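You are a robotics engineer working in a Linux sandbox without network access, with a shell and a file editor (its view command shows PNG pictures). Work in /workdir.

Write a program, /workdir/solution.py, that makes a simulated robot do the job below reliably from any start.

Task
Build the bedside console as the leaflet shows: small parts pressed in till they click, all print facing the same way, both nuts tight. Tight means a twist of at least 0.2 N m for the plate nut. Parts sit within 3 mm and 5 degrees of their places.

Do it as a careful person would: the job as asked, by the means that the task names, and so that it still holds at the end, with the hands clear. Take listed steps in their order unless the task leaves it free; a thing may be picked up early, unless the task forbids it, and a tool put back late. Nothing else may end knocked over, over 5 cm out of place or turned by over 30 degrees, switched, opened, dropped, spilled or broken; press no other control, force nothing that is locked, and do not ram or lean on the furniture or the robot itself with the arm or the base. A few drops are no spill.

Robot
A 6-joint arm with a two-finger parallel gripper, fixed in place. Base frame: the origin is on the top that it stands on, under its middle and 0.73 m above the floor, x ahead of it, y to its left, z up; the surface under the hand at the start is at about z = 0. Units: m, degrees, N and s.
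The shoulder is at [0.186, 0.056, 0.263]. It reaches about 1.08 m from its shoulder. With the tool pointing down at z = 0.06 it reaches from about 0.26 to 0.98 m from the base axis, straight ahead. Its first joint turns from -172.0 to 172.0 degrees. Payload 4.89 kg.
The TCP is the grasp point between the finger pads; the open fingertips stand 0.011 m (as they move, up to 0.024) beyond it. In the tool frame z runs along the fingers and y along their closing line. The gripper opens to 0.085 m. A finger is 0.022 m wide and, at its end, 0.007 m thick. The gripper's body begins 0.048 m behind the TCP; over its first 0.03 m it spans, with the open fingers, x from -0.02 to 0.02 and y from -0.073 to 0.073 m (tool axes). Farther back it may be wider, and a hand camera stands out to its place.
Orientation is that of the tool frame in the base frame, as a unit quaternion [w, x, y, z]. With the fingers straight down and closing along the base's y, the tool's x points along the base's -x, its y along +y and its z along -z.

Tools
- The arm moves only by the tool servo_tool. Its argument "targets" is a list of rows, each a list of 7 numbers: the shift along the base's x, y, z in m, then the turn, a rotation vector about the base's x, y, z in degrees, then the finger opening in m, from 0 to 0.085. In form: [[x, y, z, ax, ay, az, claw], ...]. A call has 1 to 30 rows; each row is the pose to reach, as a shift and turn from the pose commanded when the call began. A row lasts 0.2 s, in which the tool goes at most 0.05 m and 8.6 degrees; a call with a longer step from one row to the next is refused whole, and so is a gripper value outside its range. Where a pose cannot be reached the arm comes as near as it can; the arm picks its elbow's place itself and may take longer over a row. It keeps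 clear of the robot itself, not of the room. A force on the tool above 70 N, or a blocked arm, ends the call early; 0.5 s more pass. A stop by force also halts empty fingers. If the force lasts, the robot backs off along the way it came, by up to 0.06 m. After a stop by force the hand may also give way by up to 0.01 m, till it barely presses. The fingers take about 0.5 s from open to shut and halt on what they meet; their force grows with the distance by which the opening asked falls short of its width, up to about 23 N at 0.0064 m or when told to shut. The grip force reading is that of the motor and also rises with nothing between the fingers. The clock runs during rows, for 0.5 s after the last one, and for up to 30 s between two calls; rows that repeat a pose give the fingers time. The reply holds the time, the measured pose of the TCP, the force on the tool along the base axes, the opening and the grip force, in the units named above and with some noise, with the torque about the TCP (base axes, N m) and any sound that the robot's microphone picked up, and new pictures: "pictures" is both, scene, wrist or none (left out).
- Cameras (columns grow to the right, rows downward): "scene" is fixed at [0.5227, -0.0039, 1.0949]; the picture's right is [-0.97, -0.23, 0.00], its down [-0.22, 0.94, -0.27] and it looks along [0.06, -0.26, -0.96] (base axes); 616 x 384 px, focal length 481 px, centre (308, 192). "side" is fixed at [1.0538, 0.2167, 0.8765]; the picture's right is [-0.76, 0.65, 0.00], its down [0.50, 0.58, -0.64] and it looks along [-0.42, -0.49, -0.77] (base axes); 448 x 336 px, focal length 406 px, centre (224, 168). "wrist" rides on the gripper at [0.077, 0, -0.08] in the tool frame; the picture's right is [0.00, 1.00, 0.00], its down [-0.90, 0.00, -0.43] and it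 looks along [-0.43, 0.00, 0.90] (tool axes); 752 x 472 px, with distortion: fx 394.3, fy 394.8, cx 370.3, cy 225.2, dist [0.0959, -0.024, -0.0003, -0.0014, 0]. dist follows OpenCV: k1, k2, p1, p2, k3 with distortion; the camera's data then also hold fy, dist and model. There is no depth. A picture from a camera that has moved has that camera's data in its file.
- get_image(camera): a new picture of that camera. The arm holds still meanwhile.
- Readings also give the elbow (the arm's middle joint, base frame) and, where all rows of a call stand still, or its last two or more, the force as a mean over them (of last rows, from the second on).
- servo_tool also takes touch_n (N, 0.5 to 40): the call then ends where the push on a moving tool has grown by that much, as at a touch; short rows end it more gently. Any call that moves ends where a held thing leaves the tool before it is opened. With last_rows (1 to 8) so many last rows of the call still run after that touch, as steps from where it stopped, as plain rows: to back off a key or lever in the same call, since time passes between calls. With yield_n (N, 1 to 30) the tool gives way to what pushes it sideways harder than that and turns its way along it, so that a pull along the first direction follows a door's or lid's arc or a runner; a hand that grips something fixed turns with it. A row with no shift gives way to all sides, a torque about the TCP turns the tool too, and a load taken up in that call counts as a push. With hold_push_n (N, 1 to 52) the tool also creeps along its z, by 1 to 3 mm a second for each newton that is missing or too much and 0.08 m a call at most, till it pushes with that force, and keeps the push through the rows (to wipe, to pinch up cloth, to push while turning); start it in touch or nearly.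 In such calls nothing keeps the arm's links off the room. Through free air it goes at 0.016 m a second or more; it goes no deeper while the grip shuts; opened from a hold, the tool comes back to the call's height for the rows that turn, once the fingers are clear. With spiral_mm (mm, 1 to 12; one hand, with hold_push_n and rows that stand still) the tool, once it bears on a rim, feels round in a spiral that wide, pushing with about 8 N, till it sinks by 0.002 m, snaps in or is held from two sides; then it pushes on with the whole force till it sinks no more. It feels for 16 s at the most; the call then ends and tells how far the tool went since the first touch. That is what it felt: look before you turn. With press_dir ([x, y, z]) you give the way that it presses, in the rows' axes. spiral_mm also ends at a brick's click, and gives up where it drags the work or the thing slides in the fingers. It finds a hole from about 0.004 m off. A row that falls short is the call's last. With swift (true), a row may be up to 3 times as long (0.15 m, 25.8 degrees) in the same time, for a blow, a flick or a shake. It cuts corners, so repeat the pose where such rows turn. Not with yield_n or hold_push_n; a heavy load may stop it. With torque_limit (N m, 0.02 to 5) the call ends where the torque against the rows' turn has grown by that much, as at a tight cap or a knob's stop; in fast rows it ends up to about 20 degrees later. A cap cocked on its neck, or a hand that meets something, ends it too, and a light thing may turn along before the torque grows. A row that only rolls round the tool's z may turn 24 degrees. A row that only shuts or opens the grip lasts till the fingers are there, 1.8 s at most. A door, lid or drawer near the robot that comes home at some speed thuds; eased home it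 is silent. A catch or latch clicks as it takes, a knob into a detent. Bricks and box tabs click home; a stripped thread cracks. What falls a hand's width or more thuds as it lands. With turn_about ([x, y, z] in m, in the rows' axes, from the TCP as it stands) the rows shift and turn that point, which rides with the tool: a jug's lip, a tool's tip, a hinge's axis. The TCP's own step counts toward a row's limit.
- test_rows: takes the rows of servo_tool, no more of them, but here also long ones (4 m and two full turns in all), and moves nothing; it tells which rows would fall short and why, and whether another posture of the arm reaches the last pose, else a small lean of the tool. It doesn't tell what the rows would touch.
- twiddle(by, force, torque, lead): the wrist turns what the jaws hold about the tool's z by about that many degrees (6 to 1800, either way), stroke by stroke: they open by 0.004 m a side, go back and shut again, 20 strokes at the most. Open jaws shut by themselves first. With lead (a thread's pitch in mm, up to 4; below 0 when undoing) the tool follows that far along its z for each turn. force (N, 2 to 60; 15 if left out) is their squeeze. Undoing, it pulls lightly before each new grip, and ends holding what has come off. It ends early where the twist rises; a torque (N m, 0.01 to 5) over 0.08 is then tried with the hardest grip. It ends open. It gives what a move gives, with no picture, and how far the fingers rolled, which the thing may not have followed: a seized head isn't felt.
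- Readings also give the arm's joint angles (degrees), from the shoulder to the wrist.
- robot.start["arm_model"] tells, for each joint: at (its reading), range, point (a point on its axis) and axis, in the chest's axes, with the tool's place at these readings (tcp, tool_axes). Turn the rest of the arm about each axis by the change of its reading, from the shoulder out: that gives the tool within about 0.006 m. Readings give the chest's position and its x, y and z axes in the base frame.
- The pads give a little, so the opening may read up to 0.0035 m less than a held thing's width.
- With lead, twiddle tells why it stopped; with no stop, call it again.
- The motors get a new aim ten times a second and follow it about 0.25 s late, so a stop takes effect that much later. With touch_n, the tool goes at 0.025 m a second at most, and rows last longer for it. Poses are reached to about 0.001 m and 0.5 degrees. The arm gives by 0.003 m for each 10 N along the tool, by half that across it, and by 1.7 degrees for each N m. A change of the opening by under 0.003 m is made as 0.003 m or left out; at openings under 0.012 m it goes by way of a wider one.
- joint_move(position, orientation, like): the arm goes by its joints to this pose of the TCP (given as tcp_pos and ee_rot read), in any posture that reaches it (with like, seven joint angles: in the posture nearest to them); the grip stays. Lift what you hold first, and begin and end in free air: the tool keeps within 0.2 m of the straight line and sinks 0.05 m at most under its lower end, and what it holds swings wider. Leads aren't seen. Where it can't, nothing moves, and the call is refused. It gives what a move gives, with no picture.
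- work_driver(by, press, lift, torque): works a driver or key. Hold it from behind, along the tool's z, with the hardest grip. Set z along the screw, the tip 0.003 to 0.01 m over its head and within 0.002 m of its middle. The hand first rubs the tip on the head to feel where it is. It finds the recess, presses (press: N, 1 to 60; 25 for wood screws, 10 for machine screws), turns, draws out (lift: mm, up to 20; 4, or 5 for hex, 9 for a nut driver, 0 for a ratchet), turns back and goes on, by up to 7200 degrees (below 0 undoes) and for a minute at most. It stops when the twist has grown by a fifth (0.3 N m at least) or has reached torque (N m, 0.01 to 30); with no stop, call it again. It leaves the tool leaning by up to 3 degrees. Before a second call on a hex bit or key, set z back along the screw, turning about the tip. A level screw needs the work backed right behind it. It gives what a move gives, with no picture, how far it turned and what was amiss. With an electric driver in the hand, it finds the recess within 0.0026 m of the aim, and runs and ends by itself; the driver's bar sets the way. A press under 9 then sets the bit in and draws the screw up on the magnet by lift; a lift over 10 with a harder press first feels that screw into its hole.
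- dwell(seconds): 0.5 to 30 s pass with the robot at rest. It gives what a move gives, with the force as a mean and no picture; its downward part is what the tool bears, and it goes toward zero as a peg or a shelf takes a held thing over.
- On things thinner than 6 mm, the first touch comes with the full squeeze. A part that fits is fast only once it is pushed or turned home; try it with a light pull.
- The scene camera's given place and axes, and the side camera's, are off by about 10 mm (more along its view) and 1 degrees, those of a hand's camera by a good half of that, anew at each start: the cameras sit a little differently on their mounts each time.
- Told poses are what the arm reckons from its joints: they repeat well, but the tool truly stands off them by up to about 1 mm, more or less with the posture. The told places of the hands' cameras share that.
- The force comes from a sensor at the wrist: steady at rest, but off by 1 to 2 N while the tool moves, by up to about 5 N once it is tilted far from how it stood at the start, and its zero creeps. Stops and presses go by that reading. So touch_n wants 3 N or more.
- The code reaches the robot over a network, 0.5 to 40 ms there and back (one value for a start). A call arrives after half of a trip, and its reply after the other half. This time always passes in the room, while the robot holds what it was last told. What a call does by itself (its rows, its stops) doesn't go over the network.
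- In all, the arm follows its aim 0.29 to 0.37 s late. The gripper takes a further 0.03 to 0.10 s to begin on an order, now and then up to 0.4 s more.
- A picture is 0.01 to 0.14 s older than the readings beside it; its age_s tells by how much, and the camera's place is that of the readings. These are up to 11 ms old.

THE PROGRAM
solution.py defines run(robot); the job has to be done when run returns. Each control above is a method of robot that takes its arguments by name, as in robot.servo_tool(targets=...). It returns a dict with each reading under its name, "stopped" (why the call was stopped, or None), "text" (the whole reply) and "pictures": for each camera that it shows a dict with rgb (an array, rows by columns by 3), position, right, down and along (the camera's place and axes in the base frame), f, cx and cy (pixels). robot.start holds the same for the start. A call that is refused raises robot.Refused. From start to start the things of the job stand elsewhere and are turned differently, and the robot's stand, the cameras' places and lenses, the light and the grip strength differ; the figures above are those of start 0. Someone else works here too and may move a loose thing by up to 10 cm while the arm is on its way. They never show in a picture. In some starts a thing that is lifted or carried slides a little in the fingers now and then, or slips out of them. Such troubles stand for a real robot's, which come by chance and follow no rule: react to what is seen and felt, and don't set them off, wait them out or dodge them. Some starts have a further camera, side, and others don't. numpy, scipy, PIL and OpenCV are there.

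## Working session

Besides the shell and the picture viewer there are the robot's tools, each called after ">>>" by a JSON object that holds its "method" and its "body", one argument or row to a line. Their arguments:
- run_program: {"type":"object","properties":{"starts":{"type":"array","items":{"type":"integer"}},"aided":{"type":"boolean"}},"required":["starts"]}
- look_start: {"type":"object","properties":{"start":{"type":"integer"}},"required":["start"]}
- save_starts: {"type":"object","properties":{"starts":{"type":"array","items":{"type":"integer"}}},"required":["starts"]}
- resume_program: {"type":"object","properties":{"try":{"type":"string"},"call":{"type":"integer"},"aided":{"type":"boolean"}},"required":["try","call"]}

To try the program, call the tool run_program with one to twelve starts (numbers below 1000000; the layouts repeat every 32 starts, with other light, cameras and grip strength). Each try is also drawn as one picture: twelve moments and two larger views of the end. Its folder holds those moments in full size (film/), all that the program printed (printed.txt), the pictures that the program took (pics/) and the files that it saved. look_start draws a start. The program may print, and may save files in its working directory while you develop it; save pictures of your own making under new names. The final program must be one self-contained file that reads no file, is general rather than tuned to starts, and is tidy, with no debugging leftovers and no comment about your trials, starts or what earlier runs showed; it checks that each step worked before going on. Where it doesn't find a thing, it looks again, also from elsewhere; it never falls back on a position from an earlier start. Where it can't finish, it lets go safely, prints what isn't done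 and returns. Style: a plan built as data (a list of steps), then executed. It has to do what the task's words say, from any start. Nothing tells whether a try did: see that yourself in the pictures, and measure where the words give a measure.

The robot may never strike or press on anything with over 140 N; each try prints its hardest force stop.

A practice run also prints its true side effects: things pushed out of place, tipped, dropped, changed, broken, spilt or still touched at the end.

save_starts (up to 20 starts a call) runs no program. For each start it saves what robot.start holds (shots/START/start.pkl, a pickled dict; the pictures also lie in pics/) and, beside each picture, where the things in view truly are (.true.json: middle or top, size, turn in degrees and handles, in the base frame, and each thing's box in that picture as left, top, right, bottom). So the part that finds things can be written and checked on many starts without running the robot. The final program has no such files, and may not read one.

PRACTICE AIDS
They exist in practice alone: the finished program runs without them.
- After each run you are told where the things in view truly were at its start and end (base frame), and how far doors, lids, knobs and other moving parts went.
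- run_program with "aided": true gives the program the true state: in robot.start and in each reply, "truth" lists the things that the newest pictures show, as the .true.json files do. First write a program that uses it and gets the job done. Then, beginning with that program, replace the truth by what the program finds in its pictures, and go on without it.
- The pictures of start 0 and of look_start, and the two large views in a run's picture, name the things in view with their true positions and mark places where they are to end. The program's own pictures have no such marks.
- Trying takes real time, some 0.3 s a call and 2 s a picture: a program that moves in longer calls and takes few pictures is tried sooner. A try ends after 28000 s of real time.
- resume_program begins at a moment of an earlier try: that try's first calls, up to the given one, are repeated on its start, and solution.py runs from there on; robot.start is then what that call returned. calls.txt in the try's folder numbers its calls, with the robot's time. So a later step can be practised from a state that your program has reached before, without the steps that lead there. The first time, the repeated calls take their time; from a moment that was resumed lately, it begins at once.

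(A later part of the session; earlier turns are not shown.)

>>> {"method": "run_program", "body": {
  "starts": [1,3,4],
  "aided": true
}}

```text
start 1: the program ran to its end; ended at 1061 s after 492 calls; force stops 0; side effects: none; picture: runs/011_start1/film.png
truly, at the start (base frame, m): teak surround middle [0.862, -0.354, 0.013], turned -89.0 degrees; face plate middle [0.357, -0.361, 0.012], turned -87.0 degrees; block battery middle [0.99, -0.305, 0.009], turned -75.0 degrees; relay middle [0.562, -0.477, 0.012], turned -148.0 degrees; relay middle [0.478, -0.437, 0.012], turned -83.0 degrees; fuse middle [0.99, -0.378, 0.012], turned 69.0 degrees; clock module middle [0.728, -0.471, 0.018], turned 114.0 degrees; charging module middle [0.622, -0.448, 0.018], turned 74.0 degrees; dimmer module middle [0.478, -0.196, 0.022], turned -61.0 degrees; white switch middle [0.753, -0.036, 0.019], turned 32.0 degrees; blue switch middle [0.743, -0.198, 0.019], turned 5.0 degrees; red switch middle [0.601, -0.19, 0.019], turned -65.0 degrees; green switch middle [0.701, -0.146, 0.019], turned 75.0 degrees; dimmer cap middle [0.435, -0.04, 0.009], turned 95.0 degrees; plate nut middle [0.127, -0.3, 0.01], turned -114.0 degrees; plate nut middle [0.226, -0.525, 0.01], turned -69.0 degrees
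truly, at the end (base frame, m): teak surround middle [0.599, -0.33, 0.029], turned 0.0 degrees; face plate middle [0.6, -0.33, 0.054], turned 180.0 degrees; block battery middle [0.587, -0.364, 0.025], turned -180.0 degrees; relay middle [0.514, -0.364, 0.028], turned 180.0 degrees; relay middle [0.543, -0.364, 0.028], turned 0.0 degrees; fuse middle [0.499, -0.296, 0.027], turned 1.0 degrees; clock module middle [0.682, -0.364, 0.034], turned -180.0 degrees; charging module middle [0.631, -0.364, 0.034], turned -180.0 degrees; dimmer module middle [0.545, -0.296, 0.038], turned -89.0 degrees; white switch middle [0.7, -0.296, 0.035], turned -179.0 degrees; blue switch middle [0.664, -0.296, 0.035], turned -180.0 degrees; red switch middle [0.628, -0.296, 0.035], turned -179.0 degrees; green switch middle [0.592, -0.296, 0.035], turned -180.0 degrees; dimmer cap middle [0.545, -0.296, 0.059], turned 60.0 degrees; plate nut middle [0.726, -0.329, 0.056], turned -180.0 degrees; plate nut middle [0.472, -0.329, 0.056], turned 142.0 degrees
, 0.0], [0.0, 1.0, 0.0], [0.0, 0.0, 1.0]]
fingers rolled: 900.0
strokes: 6
depth left 0.0018542354194072685
   after ([0.0, -0.7, -2.3], 0.0, 0)
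== plate nut 465
plate nut # 473 taken ([-0.3, -0.4, -1.3], -0.3, 0) [0.0, -0.0, 33.1, 155.9, -90.0, -0.0] 0.0265
   #483 servo {'hold_push_n': 8, 'spiral_mm': 3} t 925.9 z 0.0837 F [-0.2, 1.3, -0.2] w 0.0261 went: [-0.0003, 0.0002, -0.0007] | stopped in row 1: it sank and bears again, or is held from two sides; c.p. is now the measured one
clock: 925.9
tcp_pos: [0.4728, -0.33, 0.0837]
ee_rot: [0.005, 0.123, 0.992, -0.002]
contact_force: [-0.2, 1.3, -0.2]
mean force: [0.31, 1.8, 6.0]
torque: [-0.27, -0.01, 0.04]
grip_width: 0.0261
grasp_force: 27.3
joint angles: [-53.4, 25.7, 0.0, 119.4, 145.7, 89.8, -39.3]
elbow: [0.175, -0.1439, 0.6461]
joints allow a turn about the tool's z of: [210.0, -130.0]
the tool went since the first touch: [-0.0003, 0.0002, -0.0007]
chest position: [-0.0, -0.0001, 0.263]
chest axes: [[1.0, 0.0, 0.0], [0.0, 1.0, 0.0], [0.0, 0.0, 1.0]]
stopped in row 1: it sank and bears again, or is held from two sides; the commanded pose is now the measured one
depth left 0.008554832415017248 [ 0.1  1.4 -1.3] [-0.2, 0.0, 0.01]
   #485 twidd {'by': 1800, 'force': 15, 'torque': 0.3, 'lead': 1.5} t 991.9 z 0.0801 F [0.4, 0.9, 0.1] w 0.0398 fingers rolled: 1090.0 | strokes: 7
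clock: 991.9
tcp_pos: [0.4722, -0.3296, 0.0801]
ee_rot: [0.007, 0.978, -0.207, -0.001]
contact_force: [0.4, 0.9, 0.1]
mean force: [0.3, 0.94, 0.22]
torque: [-0.14, 0.06, 0.03]
grip_width: 0.0398
grasp_force: 0.1
joint angles: [-53.0, 26.2, 0.0, 119.4, 146.0, 90.7, 150.9]
elbow: [0.1779, -0.1448, 0.6451]
chest position: [-0.0, -0.0001, 0.263]
chest axes: [[1.0, 0.0, 0.0], [0.0, 1.0, 0.0], [0.0, 0.0, 1.0]]
fingers rolled: 1090.0
strokes: 7
depth left 0.0032564219132406383
   #487 twidd {'by': 1800, 'force': 15, 'torque': 0.3, 'lead': 1.5} t 1055.3 z 0.0762 F [0.6, 0.8, 0.5] w 0.0398 fingers rolled: 900.0 | strokes: 6
clock: 1055.3
tcp_pos: [0.4719, -0.3287, 0.0762]
ee_rot: [0.0, 0.979, -0.203, 0.002]
contact_force: [0.6, 0.8, 0.5]
mean force: [0.57, 0.76, 0.47]
torque: [-0.12, 0.07, 0.03]
grip_width: 0.0398
grasp_force: 0.0
joint angles: [-53.4, 26.6, 0.0, 119.5, 146.2, 89.9, 150.1]
elbow: [0.1787, -0.148, 0.6429]
chest position: [-0.0, -0.0001, 0.263]
chest axes: [[1.0, 0.0, 0.0], [0.0, 1.0, 0.0], [0.0, 0.0, 1.0]]
fingers rolled: 900.0
strokes: 6
depth left -0.0006466252386391549
   after ([1.0, -1.8, -2.3], 0.0, 0)
calls 492 1061.0 975

start 3: the program ran to its end; ended at 1172 s after 663 calls; force stops 0; side effects: none; picture: runs/011_start3/film.png
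truly, at the start (base frame, m): teak surround middle [0.891, -0.349, 0.013], turned -82.0 degrees; face plate middle [0.3, -0.286, 0.012], turned -91.0 degrees; block battery middle [0.68, -0.045, 0.009], turned 35.0 degrees; relay middle [0.551, -0.214, 0.012], turned 102.0 degrees; relay middle [0.443, -0.455, 0.012], turned 163.0 degrees; fuse middle [0.763, -0.175, 0.012], turned -108.0 degrees; clock module middle [0.7, -0.492, 0.018], turned -166.0 degrees; charging module middle [0.546, -0.44, 0.018], turned 167.0 degrees; dimmer module middle [0.471, -0.08, 0.022], turned -47.0 degrees; white switch middle [0.578, -0.075, 0.019], turned 130.0 degrees; blue switch middle [1.032, -0.375, 0.019], turned -38.0 degrees; red switch middle [0.682, -0.162, 0.019], turned 96.0 degrees; green switch middle [0.697, -0.216, 0.019], turned 110.0 degrees; dimmer cap middle [0.469, -0.157, 0.009], turned 44.0 degrees; plate nut middle [0.203, -0.479, 0.01], turned -152.0 degrees; plate nut middle [0.183, -0.546, 0.01], turned 143.0 degrees
truly, at the end (base frame, m): teak surround middle [0.6, -0.328, 0.029], turned -1.0 degrees; face plate middle [0.599, -0.328, 0.054], turned 180.0 degrees; block battery middle [0.68, -0.045, 0.009], turned 35.0 degrees; relay middle [0.514, -0.362, 0.03], turned 1.0 degrees; relay middle [0.543, -0.363, 0.028], turned -179.0 degrees; fuse middle [0.5, -0.294, 0.027], turned 180.0 degrees; clock module middle [0.682, -0.364, 0.034], turned 180.0 degrees; charging module middle [0.569, -0.418, 0.018], turned 171.0 degrees; dimmer module middle [0.546, -0.295, 0.038], turned -90.0 degrees; white switch middle [0.701, -0.297, 0.035], turned -180.0 degrees; blue switch middle [1.032, -0.375, 0.019], turned -38.0 degrees; red switch middle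 [0.629, -0.296, 0.035], turned 180.0 degrees; green switch middle [0.594, -0.295, 0.035], turned 180.0 degrees; dimmer cap middle [0.546, -0.295, 0.059], turned 44.0 degrees; plate nut middle [0.473, -0.327, 0.056], turned -10.0 degrees; plate nut middle [0.727, -0.33, 0.062], turned 163.0 degrees

strokes: 0
stopped: the jaws are shut, and hold nothing
depth left 0.018532953936865174
   after ([0.2, 2.0, -7.5], 0.2, 0)
== plate nut 641
plate nut # 648 taken ([0.8, 1.3, -0.5], -0.2, 0) [0.0, 0.0, 33.1, 177.3, 31.3, -0.0] 0.0259
   #654 servo {'hold_push_n': 8, 'spiral_mm': 3} t 1035.5 z 0.0847 F [-0.9, -0.4, 0.7] w 0.0259 went: [-0.0002, 0.0001, -0.0004] | stopped in row 1: it sank and bears again, or is held from two sides; c.p. is now the measured one
clock: 1035.5
tcp_pos: [0.4734, -0.3283, 0.0847]
ee_rot: [0.001, -0.537, 0.843, -0.004]
contact_force: [-0.9, -0.4, 0.7]
mean force: [-0.26, 0.27, 6.54]
torque: [0.03, -0.05, 0.02]
grip_width: 0.0259
grasp_force: 36.5
joint angles: [-53.2, 25.5, 0.0, 119.3, 145.2, 89.9, -118.2]
elbow: [0.175, -0.1419, 0.647]
joints allow a turn about the tool's z of: [290.0, -50.0]
the tool went since the first touch: [-0.0002, 0.0001, -0.0004]
chest position: [-0.0001, -0.0001, 0.2629]
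chest axes: [[1.0, 0.0, 0.0], [0.0, 1.0, 0.0], [0.0, 0.0, 1.0]]
stopped in row 1: it sank and bears again, or is held from two sides; the commanded pose is now the measured one
depth left 0.009126868294896992 [ 0.2 -0.1 -0.8] [0.02, 0.04, 0.02]
   #656 twidd {'by': 1800, 'force': 15, 'torque': 0.3, 'lead': 1.5} t 1102.1 z 0.0803 F [0.1, 0.1, -0.3] w 0.039 fingers rolled: 1170.0 | strokes: 7
clock: 1102.1
tcp_pos: [0.4735, -0.3281, 0.0803]
ee_rot: [-0.001, 0.977, -0.214, -0.004]
contact_force: [0.1, 0.1, -0.3]
mean force: [0.07, -0.09, -0.36]
torque: [-0.01, 0.01, 0.01]
grip_width: 0.039
grasp_force: 0.1
joint angles: [-53.0, 26.2, 0.0, 118.8, 144.6, 90.3, 151.7]
elbow: [0.1791, -0.1461, 0.6441]
chest position: [-0.0001, -0.0001, 0.2629]
chest axes: [[1.0, 0.0, 0.0], [0.0, 1.0, 0.0], [0.0, 0.0, 1.0]]
fingers rolled: 1170.0
strokes: 7
depth left 0.0027268668230813545
   #658 twidd {'by': 1800, 'force': 15, 'torque': 0.3, 'lead': 1.5} t 1165.9 z 0.0765 F [0.1, -0.3, 0.3] w 0.039 fingers rolled: 900.0 | strokes: 6
clock: 1165.9
tcp_pos: [0.4731, -0.3272, 0.0765]
ee_rot: [-0.009, 0.978, -0.21, 0.0]
contact_force: [0.1, -0.3, 0.3]
mean force: [0.04, -0.47, -0.04]
torque: [0.04, 0.0, 0.01]
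grip_width: 0.039
grasp_force: 0.2
joint angles: [-53.5, 26.5, 0.0, 119.0, 144.9, 89.2, 150.7]
elbow: [0.1791, -0.149, 0.643]
chest position: [-0.0001, -0.0001, 0.2629]
chest axes: [[1.0, 0.0, 0.0], [0.0, 1.0, 0.0], [0.0, 0.0, 1.0]]
fingers rolled: 900.0
strokes: 6
depth left -0.0010688995556583855
   after ([1.2, -2.1, -1.5], 0.2, 0)
calls 663 1171.7 945

start 4: the program ran to its end; ended at 1119 s after 527 calls; force stops 0; side effects: none; picture: runs/011_start4/film.png
truly, at the start (base frame, m): teak surround middle [0.882, -0.355, 0.013], turned -87.0 degrees; face plate middle [0.324, -0.343, 0.012], turned -95.0 degrees; block battery middle [0.838, -0.081, 0.009], turned -148.0 degrees; relay middle [0.522, -0.45, 0.012], turned -47.0 degrees; relay middle [0.536, -0.235, 0.012], turned -101.0 degrees; fuse middle [0.983, -0.253, 0.012], turned 96.0 degrees; clock module middle [0.74, -0.445, 0.018], turned -158.0 degrees; charging module middle [0.587, -0.487, 0.018], turned -140.0 degrees; dimmer module middle [0.57, -0.115, 0.022], turned -38.0 degrees; white switch middle [0.641, -0.213, 0.019], turned 162.0 degrees; blue switch middle [0.465, -0.173, 0.019], turned -175.0 degrees; red switch middle [0.465, -0.067, 0.019], turned -120.0 degrees; green switch middle [0.75, -0.208, 0.019], turned 75.0 degrees; dimmer cap middle [0.645, -0.139, 0.009], turned -6.0 degrees; plate nut middle [0.462, -0.469, 0.01], turned 98.0 degrees; plate nut middle [0.174, -0.313, 0.01], turned -22.0 degrees
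truly, at the end (base frame, m): teak surround middle [0.599, -0.329, 0.029], turned 0.0 degrees; face plate middle [0.599, -0.329, 0.054], turned -180.0 degrees; block battery middle [0.587, -0.363, 0.025], turned -180.0 degrees; relay middle [0.543, -0.363, 0.028], turned 1.0 degrees; relay middle [0.514, -0.363, 0.028], turned 180.0 degrees; fuse middle [0.499, -0.295, 0.027], turned 0.0 degrees; clock module middle [0.682, -0.364, 0.034], turned -180.0 degrees; charging module middle [0.631, -0.363, 0.034], turned -180.0 degrees; dimmer module middle [0.545, -0.295, 0.038], turned -92.0 degrees; white switch middle [0.7, -0.296, 0.035], turned 180.0 degrees; blue switch middle [0.664, -0.296, 0.035], turned -179.0 degrees; red switch middle [0.628, -0.295, 0.035], turned -179.0 degrees; green switch middle [0.592, -0.295, 0.035], turned 180.0 degrees; dimmer cap middle [0.645, -0.139, 0.009], turned -6.0 degrees; plate nut middle [0.472, -0.328, 0.056], turned -94.0 degrees; plate nut middle [0.726, -0.329, 0.056], turned -82.0 degrees
.0, 1.0, 0.0], [0.0, 0.0, 1.0]]
fingers rolled: 900.0
strokes: 6
depth left 0.002252506869786605
   after ([-0.7, -1.4, -2.1], -0.0, 0)
== plate nut 501
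plate nut # 511 taken ([-1.2, -0.1, -1.1], 0.2, 0) [0.0, -0.0, 33.1, 177.3, -31.3, -0.0] 0.0269
   #518 servo {'hold_push_n': 8, 'spiral_mm': 3} t 987.1 z 0.0833 F [-0.8, 0.3, 1.3] w 0.0259 went: [-0.0006, 0.0002, -0.0009] | stopped in row 1: it sank and bears again, or is held from two sides; c.p. is now the measured one
clock: 987.1
tcp_pos: [0.4715, -0.3298, 0.0833]
ee_rot: [0.007, 0.172, 0.985, 0.0]
contact_force: [-0.8, 0.3, 1.3]
mean force: [-0.99, 0.95, 7.21]
torque: [-0.07, -0.05, 0.02]
grip_width: 0.0259
grasp_force: 26.4
joint angles: [-53.7, 25.5, 0.0, 119.7, 145.9, 89.5, -33.9]
elbow: [0.1741, -0.1438, 0.646]
joints allow a turn about the tool's z of: [200.0, -140.0]
the tool went since the first touch: [-0.0006, 0.0002, -0.0009]
chest position: [0.0, 0.0001, 0.2629]
chest axes: [[1.0, -0.0001, 0.0], [0.0001, 1.0, 0.0], [0.0, 0.0, 1.0]]
stopped in row 1: it sank and bears again, or is held from two sides; the commanded pose is now the measured one
depth left 0.006347676147030273 [-2.4 -0.5 -6.1] [-0.07, 0.01, 0.01]
   #520 twidd {'by': 1800, 'force': 15, 'torque': 0.3, 'lead': 1.5} t 1051.7 z 0.0795 F [-0.3, 0.2, 1.1] w 0.0396 fingers rolled: 1080.0 | strokes: 7
clock: 1051.7
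tcp_pos: [0.472, -0.329, 0.0795]
ee_rot: [0.005, 0.985, -0.172, 0.0]
contact_force: [-0.3, 0.2, 1.1]
mean force: [-0.28, 0.35, 1.2]
torque: [-0.02, -0.08, -0.02]
grip_width: 0.0396
grasp_force: 0.0
joint angles: [-53.1, 26.2, 0.0, 119.4, 146.1, 90.5, 146.6]
elbow: [0.178, -0.146, 0.644]
chest position: [0.0, 0.0001, 0.2629]
chest axes: [[1.0, 0.0, 0.0], [0.0, 1.0, 0.0], [0.0, 0.0, 1.0]]
fingers rolled: 1080.0
strokes: 7
depth left 0.0025469478523524186
   #522 twidd {'by': 1800, 'force': 15, 'torque': 0.3, 'lead': 1.5} t 1113.9 z 0.0757 F [0.0, 0.6, 0.6] w 0.0396 fingers rolled: 900.0 | strokes: 6
clock: 1113.9
tcp_pos: [0.4723, -0.3285, 0.0757]
ee_rot: [-0.003, 0.986, -0.166, -0.004]
contact_force: [0.0, 0.6, 0.6]
mean force: [-0.65, 0.72, 0.6]
torque: [-0.12, -0.01, 0.01]
grip_width: 0.0396
grasp_force: 0.1
joint angles: [-53.3, 26.8, 0.0, 118.9, 145.1, 90.0, 145.8]
elbow: [0.18, -0.1491, 0.643]
chest position: [0.0, 0.0001, 0.2629]
chest axes: [[1.0, 0.0, 0.0], [0.0, 1.0, 0.0], [0.0, 0.0, 1.0]]
fingers rolled: 900.0
strokes: 6
depth left -0.0012530520532775327
   after ([0.3, -2.3, -2.1], -0.0, 0)
calls 527 1118.6 1183
```

```bash
cd /workdir; for s in 1 3 4; do echo "=== $s"; grep -v -E '^(clock|tcp_pos|ee_rot|contact_force|mean force|torque|grip_width|grasp_force|joint|elbow|chest|the tool went|stopped|fingers rolled|strokes)' runs/011_start$s/printed.txt | sed -e 's/stopped in row 1: it sank and bears again, or is held from two sides; c.p. is now the measured one/SANK/' -e "s/{'hold_push_n': 28, 'spiral_mm': 3}/P/" | cut -c1-190 | grep -v '^==' ; done | head -230
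```

```text
=== 1
explored 107.9 29 124 lost []
   #97 servo {'touch_n': 4} t 153.2 z 0.0327 F [1.2, 0.6, 0.2] w 0.0187 stopped in row 5: the force on the tool changed by as much as was asked; c.p. now lies on the row's line, as far along
fuse # 108 taken ([-1.2, -1.8, -1.8], -0.6, 0) [-0.0, 0.0, 36.6, 0.0, 180.0, 0.0] 0.0094
   #115 servo P t 183.4 z 0.0495 F [1.5, 0.2, 1.9] w 0.009 went: [-0.0018, 0.0018, -0.0059] | heard: snap | SANK
   after ([-0.5, -0.8, -0.8], -1.0, 1)
   #132 servo {'touch_n': 4} t 210.7 z 0.029 F [1.2, 0.3, 0.1] w 0.046 stopped in row 5: the force on the tool changed by as much as was asked; c.p. now lies on the row's line, as far along 
block battery # 142 taken ([-0.7, -1.3, -1.3], -0.9, 0) [-0.0, 0.0, 35.2, 0.0, 180.0, 0.0] 0.0261
   #153 servo P t 245.6 z 0.0478 F [1.3, 0.1, 1.6] w 0.0261 went: [-0.0002, 0.0001, -0.0088] | heard: snap | SANK
   after ([-0.5, -0.8, -1.3], 0.0, 0)
TROUBLE relay the fingers did not close on the part as they should
relay # 185 taken ([-1.0, -1.2, -1.3], 2.4, 0) [0.0, -0.0, 36.0, 180.0, -0.0, -0.0] 0.0281
   #191 servo P t 306.9 z 0.0501 F [1.1, 0.8, 1.3] w 0.0281 went: [-0.0004, 0.0012, -0.0057] | heard: snap | SANK
   after ([0.5, -1.8, -1.3], 0.0, 1)
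relay # 206 taken ([-1.2, -0.9, -1.3], -0.8, 0) [-0.0, 0.0, 36.0, 0.0, 180.0, 0.0] 0.0281
   #212 servo P t 342.0 z 0.05 F [0.5, 0.4, 2.6] w 0.0281 went: [-0.0008, 0.0009, -0.0066] | heard: snap | SANK
   after ([-0.5, -0.8, -1.3], 0.0, 0)
   #235 servo P t 380.7 z 0.0526 F [1.6, -0.8, 0.7] w 0.032 went: [0.0003, 0.0006, -0.0014] | heard: snap | SANK
   after ([-0.5, -0.7, -1.3], 0.0, 0)
charging module # 248 taken ([-1.2, -0.9, -1.3], -0.3, 0) [0.0, -0.0, 37.6, 180.0, -0.0, -0.0] 0.032
   #255 servo P t 413.2 z 0.0514 F [0.8, 0.7, 2.2] w 0.032 went: [0.0003, 0.0003, -0.0062] | heard: snap | SANK
   after ([-0.5, -0.7, -1.3], 0.0, 0)
white switch # 268 taken ([-1.4, -1.2, -1.3], 0.7, 0) [0.0, -0.0, 37.2, 180.0, -0.0, -0.0] 0.0359
   #275 servo P t 454.1 z 0.0511 F [1.1, 0.7, 2.3] w 0.0359 went: [0.0005, 0.0003, -0.0068] | heard: snap | SANK
   after ([-0.5, -0.7, -1.3], -1.0, 0)
blue switch # 289 taken ([-0.6, -0.8, -1.3], 0.7, 0) [-0.0, 0.0, 37.2, 0.0, 180.0, 0.0] 0.0359
   #300 servo P t 497.4 z 0.0504 F [0.8, 1.5, 1.5] w 0.0359 went: [-0.0002, 0.0001, -0.0063] | heard: snap | SANK
   after ([-0.5, -0.7, -1.3], 0.0, 0)
red switch # 314 taken ([-0.7, -0.5, -1.3], -0.0, 0) [0.0, -0.0, 37.2, 180.0, -0.0, -0.0] 0.0359
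   #321 servo P t 540.0 z 0.0521 F [1.0, 1.2, 2.5] w 0.0359 went: [-0.0003, 0.0001, -0.0068] | heard: snap | SANK
   after ([-0.5, -0.7, -1.3], -1.0, 0)
green switch # 334 taken ([-1.1, -1.4, -1.3], -0.6, 0) [0.0, -0.0, 37.2, 180.0, -0.0, -0.0] 0.0359
   #345 servo P t 579.6 z 0.0515 F [-0.2, 1.3, 1.6] w 0.0359 went: [0.0004, 0.0001, -0.006] | heard: snap | SANK
   after ([-0.5, -0.8, -1.3], 0.0, 0)
dimmer module # 359 taken ([-0.6, -1.1, -1.3], -0.9, 0) [-0.0, 0.0, 37.2, 0.0, 180.0, 0.0] 0.0359
   #366 servo P t 615.0 z 0.0509 F [0.8, 1.7, 0.5] w 0.0359 went: [-0.0006, 0.0001, -0.0068] | heard: snap | SANK
   after ([-0.5, -0.8, -1.3], 0.0, 0)
teak surround # 379 taken ([-0.5, -0.4, -1.3], -0.3, 0) [-0.0, -63.3, 38.6, 0.0, 180.0, 0.0] 0.0101
   #386 servo {'touch_n': 5} t 647.4 z 0.0528 F [0.4, 1.8, 0.5] w 0.0101 stopped in row 14: the force on the tool changed by as much as was asked; c.p. now lies on the row's line, as far alo
depth left -0.0002516391482130075 [0.4 1.8 0.5] [-0.17, -0.01, -0.05]
   after ([0.5, 0.2, -1.3], 0.0, 0)
face plate # 398 taken ([-0.5, -1.1, -1.3], -0.1, 0) [-0.0, 2.0, 32.5, 0.0, 180.0, 0.0] 0.0082
   #405 servo {'touch_n': 5} t 676.8 z 0.0751 F [0.8, 0.8, -1.7] w 0.0082 stopped in row 7: the force on the tool changed by as much as was asked; c.p. now lies on the row's line, as far alo
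depth left 0.001824451137590756 [ 0.8  0.8 -1.7] [-0.08, 0.21, 0.03]
   after ([-0.5, 0.2, -3.3], 0.0, 1)
dimmer cap # 417 taken ([-0.5, -1.0, -1.8], 0.0, 0) [0.0, -0.0, 29.8, 155.9, -90.0, -0.0] 0.0296
   #423 servo P t 708.6 z 0.0728 F [0.1, 2.1, 1.2] w 0.0296 went: [-0.0003, -0.0005, -0.0029] | heard: snap | SANK
   after ([-0.5, -0.8, 1.2], 0.0, 0)
   #439 servo {'touch_n': 4} t 731.2 z 0.0303 F [0.3, 1.3, 1.0] w 0.0269 stopped in row 5: the force on the tool changed by as much as was asked; c.p. now lies on the row's line, as far alon
plate nut # 449 taken ([-1.0, -0.8, -1.3], 0.3, 0) [-0.0, -0.0, 33.1, 90.0, -155.9, 0.0] 0.0269
   #456 servo {'hold_push_n': 8, 'spiral_mm': 3} t 759.7 z 0.084 F [1.6, 0.8, 0.4] w 0.0269 went: [-0.0002, 0.0, -0.0005] | SANK
depth left 0.008455559840552775 [-0.3  1.4 -0.4] [-0.2, -0.03, 0.02]
   #458 twidd {'by': 1800, 'force': 15, 'torque': 0.3, 'lead': 1.5} t 824.9 z 0.0825 F [1.2, 1.3, 0.4] w 0.041 fingers rolled: 1010.0 | strokes: 7
depth left 0.0056544339266436094
   #460 twidd {'by': 1800, 'force': 15, 'torque': 0.3, 'lead': 1.5} t 886.9 z 0.0787 F [0.5, 1.0, -0.1] w 0.041 fingers rolled: 900.0 | strokes: 6
depth left 0.0018542354194072685
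   after ([0.0, -0.7, -2.3], 0.0, 0)
plate nut # 473 taken ([-0.3, -0.4, -1.3], -0.3, 0) [0.0, -0.0, 33.1, 155.9, -90.0, -0.0] 0.0265
   #483 servo {'hold_push_n': 8, 'spiral_mm': 3} t 925.9 z 0.0837 F [-0.2, 1.3, -0.2] w 0.0261 went: [-0.0003, 0.0002, -0.0007] | SANK
depth left 0.008554832415017248 [ 0.1  1.4 -1.3] [-0.2, 0.0, 0.01]
   #485 twidd {'by': 1800, 'force': 15, 'torque': 0.3, 'lead': 1.5} t 991.9 z 0.0801 F [0.4, 0.9, 0.1] w 0.0398 fingers rolled: 1090.0 | strokes: 7
depth left 0.0032564219132406383
   #487 twidd {'by': 1800, 'force': 15, 'torque': 0.3, 'lead': 1.5} t 1055.3 z 0.0762 F [0.6, 0.8, 0.5] w 0.0398 fingers rolled: 900.0 | strokes: 6
depth left -0.0006466252386391549
   after ([1.0, -1.8, -2.3], 0.0, 0)
calls 492 1061.0 975
=== 3
explored 97.3 26 112 lost []
fuse # 86 taken ([0.9, 1.4, -1.0], -1.2, 0) [-0.0, 0.0, 36.6, 0.0, 180.0, 0.0] 0.0093
   #94 servo P t 158.1 z 0.0508 F [-0.2, 0.3, 1.9] w 0.009 went: [0.0013, 0.0008, -0.0063] | heard: snap | SANK
   after ([-0.4, 0.1, -0.0], -0.8, 2)
TROUBLE block battery something has been moved
TROUBLE block battery something has been moved
TROUBLE block battery something has been moved
TROUBLE relay something has been moved
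relay # 302 taken ([1.3, 1.1, -0.5], 1.0, 0) [-0.0, 0.0, 36.0, 0.0, 180.0, 0.0] 0.0282
   #308 servo P t 461.0 z 0.0509 F [-0.1, -1.0, 3.0] w 0.0282 went: [-0.0009, 0.0003, -0.0059] | heard: snap | SANK
   after ([0.9, 1.2, -0.5], -0.8, 2)
relay # 321 taken ([0.2, 2.4, -0.5], 0.7, 0) [0.0, -0.0, 36.0, 180.0, -0.0, -0.0] 0.0285
   #329 servo P t 500.7 z 0.0521 F [1.8, -1.8, -3.8] w 0.0282 went: [0.0013, 0.0007, -0.0054] | heard: snap | SANK
   after ([0.9, 0.1, -3.5], -0.8, 3)
   #353 servo P t 535.2 z 0.0536 F [-0.4, -0.2, 1.1] w 0.032 went: [0.0001, -0.0001, -0.0031] | heard: snap | SANK
   after ([0.9, 1.8, -0.5], 0.2, 0)
charging module # 366 taken ([0.3, 0.8, -0.5], 0.7, 0) [-0.0, 0.0, 37.6, 0.0, 180.0, 0.0] 0.032
   #369 servo {} t 553.8 z 0.13 F [0.0, -0.4, -0.3] w 0.0 heard: thud | stopped in row 7: the held thing left the tool; c.p. is now the measured one
TROUBLE charging module stopped in row 7: the held thing left the tool; the commanded pose is now the measured one
DROP from [-20.0, 46.2, 92.9] to [32. 89. 19.] 0
TROUBLE charging module something has been moved
TROUBLE charging module something has been moved
white switch # 435 taken ([0.9, 1.4, -0.5], 0.2, 0) [0.0, -0.0, 37.2, 180.0, -0.0, -0.0] 0.0365
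   #441 servo P t 667.8 z 0.0523 F [0.5, -0.4, 1.9] w 0.0358 went: [-0.0005, 0.0001, -0.0057] | heard: snap | SANK
   after ([0.6, 1.9, -0.5], -0.8, 1)
TROUBLE blue switch no grip reaches it
TROUBLE blue switch no grip reaches it
TROUBLE blue switch no grip reaches it
red switch # 454 taken ([0.7, 1.5, -0.5], -0.4, 0) [0.0, -0.0, 37.2, 180.0, -0.0, -0.0] 0.0358
   #462 servo P t 704.2 z 0.0525 F [0.7, -0.6, 2.8] w 0.0358 went: [-0.0006, -0.0003, -0.0059] | heard: snap | SANK
   after ([0.6, 0.6, -0.5], 0.2, 1)
green switch # 475 taken ([0.3, 1.2, -0.5], -0.6, 0) [0.0, -0.0, 37.2, 180.0, -0.0, -0.0] 0.0358
   #485 servo P t 740.1 z 0.056 F [-0.2, -0.2, 2.6] w 0.0358 went: [-0.0007, -0.0001, -0.0058] | heard: snap | SANK
   after ([-0.4, 0.4, -0.5], 0.2, 1)
dimmer module # 498 taken ([0.6, 1.0, -0.5], -0.1, 0) [-0.0, 0.0, 37.2, 0.0, 180.0, 0.0] 0.0358
   #508 servo P t 780.3 z 0.053 F [-0.8, 0.1, 1.6] w 0.0358 went: [0.0003, -0.0001, -0.0058] | heard: snap | SANK
   after ([0.6, 0.2, -0.5], -0.8, 0)
teak surround # 522 taken ([0.3, 1.7, -0.5], 0.6, 0) [-0.0, -63.3, 38.6, 0.0, 180.0, 0.0] 0.0099
   #525 servo {} t 802.3 z 0.1303 F [0.2, -0.4, -0.3] w 0.0 stopped in row 7: the held thing left the tool; c.p. is now the measured one
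TROUBLE teak surround stopped in row 7: the held thing left the tool; the commanded pose is now the measured one
DROP from [-273.1, 18.6, 92.6] to [-290.   21.   14.] 0
teak surround # 560 taken ([1.3, 1.0, -0.5], -0.0, 0) [0.0, 63.3, 38.6, 180.0, -0.0, -0.0] 0.0099
   #567 servo {'touch_n': 5} t 873.0 z 0.0559 F [-3.4, 0.1, -2.2] w 0.0099 stopped in row 14: the force on the tool changed by as much as was asked; c.p. now lies on the row's line, as far a
depth left 0.0022485897132404203 [-3.4  0.1 -2.2] [-0.03, -0.1, -0.02]
   after ([0.7, 0.5, -0.5], 0.2, 0)
face plate # 580 taken ([0.6, 0.8, -0.5], 0.4, 0) [-0.0, 2.0, 32.5, 0.0, 180.0, 0.0] 0.008
   #591 servo {'touch_n': 5} t 909.3 z 0.0739 F [0.3, -0.2, -2.6] w 0.008 stopped in row 7: the force on the tool changed by as much as was asked; c.p. now lies on the row's line, as far alo
depth left -0.00011894473395025751 [ 0.3 -0.2 -2.6] [0.03, -0.06, 0.0]
   after ([0.7, 0.5, -0.5], 0.2, 0)
dimmer cap # 605 taken ([0.9, 1.4, -1.0], -0.4, 0) [0.0, 0.0, 29.8, 137.9, 115.7, -0.0] 0.0301
   #611 servo P t 941.8 z 0.079 F [0.1, -0.2, 1.7] w 0.0294 went: [-0.0002, 0.0006, -0.0062] | heard: snap | SANK
   after ([0.6, 0.2, 2.0], 0.2, 0)
plate nut # 625 taken ([0.5, 1.3, -0.5], -0.0, 0) [-0.0, -0.0, 33.1, 90.0, -155.9, 0.0] 0.0259
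   #632 servo {'hold_push_n': 8, 'spiral_mm': 3} t 984.5 z 0.0959 F [-0.5, -1.1, 14.3] w 0.0 went: [0.0, -0.0008, 0.0089] | SANK
depth left 0.018433750237976 [-2.8 -0.5 12.7] [-0.01, 0.04, 0.03]
   #634 twidd {'by': 1800, 'force': 15, 'torque': 0.3, 'lead': 1.5} t 1000.1 z 0.0961 F [0.1, -0.2, 0.1] w 0.0 fingers rolled: 8.0 | strokes: 1 | stopped: the grip shut on nothing
depth left 0.018532953936865174
   #636 twidd {'by': 1800, 'force': 15, 'torque': 0.3, 'lead': 1.5} t 1003.2 z 0.0961 F [0.2, -0.2, -0.1] w 0.0 fingers rolled: 0.0 | strokes: 0 | stopped: the jaws are shut, and hold nothin
depth left 0.018532953936865174
   after ([0.2, 2.0, -7.5], 0.2, 0)
plate nut # 648 taken ([0.8, 1.3, -0.5], -0.2, 0) [0.0, 0.0, 33.1, 177.3, 31.3, -0.0] 0.0259
   #654 servo {'hold_push_n': 8, 'spiral_mm': 3} t 1035.5 z 0.0847 F [-0.9, -0.4, 0.7] w 0.0259 went: [-0.0002, 0.0001, -0.0004] | SANK
depth left 0.009126868294896992 [ 0.2 -0.1 -0.8] [0.02, 0.04, 0.02]
   #656 twidd {'by': 1800, 'force': 15, 'torque': 0.3, 'lead': 1.5} t 1102.1 z 0.0803 F [0.1, 0.1, -0.3] w 0.039 fingers rolled: 1170.0 | strokes: 7
depth left 0.0027268668230813545
   #658 twidd {'by': 1800, 'force': 15, 'torque': 0.3, 'lead': 1.5} t 1165.9 z 0.0765 F [0.1, -0.3, 0.3] w 0.039 fingers rolled: 900.0 | strokes: 6
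depth left -0.0010688995556583855
   after ([1.2, -2.1, -1.5], 0.2, 0)
calls 663 1171.7 945
=== 4
explored 89.4 23 110 lost []
fuse # 91 taken ([-1.7, -1.3, -1.6], 0.2, 0) [-0.0, 0.0, 36.6, 0.0, 180.0, 0.0] 0.0089
   #94 servo {} t 153.2 z 0.1304 F [0.0, -0.1, 0.7] w 0.0 stopped in row 8: the held thing left the tool; c.p. is now the measured one
TROUBLE fuse stopped in row 8: the held thing left the tool; the commanded pose is now the measured one
DROP from [-163.4, -124.1, 95.0] to [-203. -152.   13.] 0
fuse # 130 taken ([-0.8, 0.2, -1.6], 0.5, 0) [-0.0, 0.0, 36.6, 0.0, 180.0, 0.0] 0.0089
   #136 servo P t 228.4 z 0.0507 F [-0.1, -0.3, 2.7] w 0.0089 went: [0.0001, 0.0003, -0.0062] | heard: snap | SANK
   after ([-1.2, -0.3, -0.6], -0.0, 0)
block battery # 149 taken ([-1.0, -0.7, -1.1], -0.1, 0) [0.0, -0.0, 35.2, 180.0, -0.0, -0.0] 0.0259
   #158 servo P t 265.3 z 0.0481 F [0.6, -1.6, 2.7] w 0.0259 went: [-0.0002, 0.0, -0.0075] | heard: snap | SANK
   after ([-1.2, -0.3, -1.1], -0.0, 0)
relay # 171 taken ([-1.2, -1.0, -1.1], 1.2, 0) [-0.0, 0.0, 36.0, 0.0, 180.0, 0.0] 0.0281
   #180 servo P t 298.9 z 0.0519 F [0.3, -1.3, 2.7] w 0.0281 went: [-0.0009, 0.0006, -0.0062] | heard: snap | SANK
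   after ([-1.2, -0.3, -1.1], -1.0, 0)
relay # 193 taken ([-1.6, -1.5, -1.1], -0.4, 0) [-0.0, 0.0, 36.0, 0.0, 180.0, 0.0] 0.0281
   #200 servo P t 333.3 z 0.0508 F [0.9, -1.0, 2.7] w 0.0281 went: [-0.0001, 0.0003, -0.0062] | heard: snap | SANK
   after ([-1.2, -0.3, -1.1], -0.0, 0)
   #224 servo P t 371.8 z 0.0521 F [0.5, -0.8, 2.0] w 0.0319 went: [-0.0003, 0.0007, -0.0012] | heard: snap | SANK
   after ([-1.2, -0.4, -1.1], -0.0, 0)
TROUBLE charging module something has been moved
charging module # 253 taken ([-1.2, -0.9, -1.1], -0.5, 0) [-0.0, 0.0, 37.6, 0.0, 180.0, 0.0] 0.0319
   #259 servo P t 421.4 z 0.0525 F [0.3, -1.1, 2.6] w 0.0319 went: [-0.0004, 0.0002, -0.0083] | heard: snap | SANK
   after ([-1.2, -0.4, -1.1], -0.0, 0)
TROUBLE white switch something has been moved
white switch # 289 taken ([-1.7, -0.9, -1.1], -0.2, 0) [-0.0, -0.0, 38.4, 127.3, -127.3, 0.0] 0.0221
   #295 servo P t 474.2 z 0.0527 F [-0.3, -0.1, 3.1] w 0.0221 went: [0.0002, -0.0001, -0.006] | heard: snap | SANK
   after ([-1.2, -0.4, -1.1], -0.0, 0)
blue switch # 309 taken ([-0.9, -0.0, -1.1], -0.5, 0) [0.0, -0.0, 37.2, 180.0, -0.0, -0.0] 0.036
   #315 servo P t 506.6 z 0.051 F [-0.4, 0.6, 2.3] w 0.036 went: [-0.0005, 0.0, -0.0066] | heard: snap | SANK
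   after ([-1.2, -0.4, -1.1], -1.0, 0)
red switch # 330 taken ([-1.5, -0.8, -1.1], 1.1, 0) [-0.0, 0.0, 37.2, 0.0, 180.0, 0.0] 0.036
   #333 servo {} t 531.6 z 0.1303 F [-0.1, 0.2, 1.1] w 0.0 heard: thud | stopped in row 14: the held thing left the tool; c.p. is now the measured one
TROUBLE red switch stopped in row 14: the held thing left the tool; the commanded pose is now the measured one
DROP from [-17.4, -60.1, 94.2] to [   9. -113.   20.] 0
red switch # 369 taken ([-2.0, -0.1, -1.1], 0.1, 0) [-0.0, 0.0, 37.2, 0.0, 180.0, 0.0] 0.036
   #375 servo P t 605.3 z 0.0547 F [0.6, -0.2, 2.4] w 0.036 went: [-0.001, 0.0003, -0.0066] | heard: snap | SANK
   after ([-1.2, -0.4, -1.1], -1.0, 0)
green switch # 388 taken ([-1.6, -1.1, -1.1], 0.0, 0) [0.0, -0.0, 37.2, 180.0, -0.0, -0.0] 0.036
   #395 servo P t 641.6 z 0.0504 F [-0.5, -0.6, 3.0] w 0.036 went: [0.0008, 0.0, -0.0066] | heard: snap | SANK
   after ([-1.2, -0.4, -1.1], -0.0, 0)
dimmer module # 408 taken ([-1.6, -0.7, -1.1], 0.1, 0) [-0.0, 0.0, 37.2, 0.0, 180.0, 0.0] 0.036
   #414 servo {} t 669.1 z 0.0669 F [-3.0, 5.6, 20.4] w 0.036 heard: snap
   #418 servo P t 683.3 z 0.0642 F [0.1, 0.4, 3.0] w 0.036 went: [-0.0012, 0.0012, -0.0012] | SANK
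TROUBLE dimmer module it did not click
teak surround # 430 taken ([-0.6, -0.9, -1.1], -0.3, 0) [-0.0, -63.3, 38.6, 0.0, 180.0, 0.0] 0.0101
   #437 servo {'touch_n': 5} t 714.0 z 0.0533 F [0.2, -0.3, 1.7] w 0.0101 stopped in row 14: the force on the tool changed by as much as was asked; c.p. now lies on the row's line, as far al
depth left 1.4868053126983194e-05 [ 0.2 -0.3  1.7] [0.06, -0.19, -0.03]
   after ([-0.2, -0.4, -1.1], -0.0, 0)
face plate # 450 taken ([-1.2, -0.1, -1.1], 0.3, 0) [-0.0, 2.0, 32.5, 0.0, 180.0, 0.0] 0.0079
   #461 servo {'touch_n': 5} t 748.1 z 0.0736 F [-0.9, 0.3, -0.3] w 0.0079 stopped in row 7: the force on the tool changed by as much as was asked; c.p. now lies on the row's line, as far al
depth left 0.0002044718449564914 [-0.9  0.3 -0.3] [0.13, 0.09, 0.0]
   after ([-0.2, -0.4, -1.1], -0.0, 0)
TROUBLE dimmer cap no grip reaches it
TROUBLE dimmer cap no grip reaches it
TROUBLE dimmer cap no grip reaches it
   #476 servo {'touch_n': 4} t 798.2 z 0.0296 F [-2.2, -0.5, 0.8] w 0.0269 stopped in row 5: the force on the tool changed by as much as was asked; c.p. now lies on the row's line, as far al
plate nut # 486 taken ([-1.8, 0.2, -1.1], -0.4, 0) [-0.0, -0.0, 33.1, 90.0, -155.9, 0.0] 0.0269
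   #492 servo {'hold_push_n': 8, 'spiral_mm': 3} t 826.5 z 0.0843 F [-1.7, 0.2, 0.2] w 0.0264 went: [0.0005, -0.0008, -0.0009] | SANK
depth left 0.009447941390761001 [-0.2 -0.1 -0.2] [0.0, -0.09, 0.0]
   #494 twidd {'by': 1800, 'force': 15, 'torque': 0.3, 'lead': 1.5} t 890.7 z 0.0824 F [-0.7, 0.5, 0.9] w 0.0403 fingers rolled: 1010.0 | strokes: 7
depth left 0.005448603322492328
   #496 twidd {'by': 1800, 'force': 15, 'torque': 0.3, 'lead': 1.5} t 953.3 z 0.0792 F [-1.0, -0.1, 0.7] w 0.0396 fingers rolled: 900.0 | strokes: 6
depth left 0.002252506869786605
   after ([-0.7, -1.4, -2.1], -0.0, 0)
plate nut # 511 taken ([-1.2, -0.1, -1.1], 0.2, 0) [0.0, -0.0, 33.1, 177.3, -31.3, -0.0] 0.0269
   #518 servo {'hold_push_n': 8, 'spiral_mm': 3} t 987.1 z 0.0833 F [-0.8, 0.3, 1.3] w 0.0259 went: [-0.0006, 0.0002, -0.0009] | SANK
depth left 0.006347676147030273 [-2.4 -0.5 -6.1] [-0.07, 0.01, 0.01]
   #520 twidd {'by': 1800, 'force': 15, 'torque': 0.3, 'lead': 1.5} t 1051.7 z 0.0795 F [-0.3, 0.2, 1.1] w 0.0396 fingers rolled: 1080.0 | strokes: 7
depth left 0.0025469478523524186
   #522 twidd {'by': 1800, 'force': 15, 'torque': 0.3, 'lead': 1.5} t 1113.9 z 0.0757 F [0.0, 0.6, 0.6] w 0.0396 fingers rolled: 900.0 | strokes: 6
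depth left -0.0012530520532775327
   after ([0.3, -2.3, -2.1], -0.0, 0)
calls 527 1118.6 1183
```

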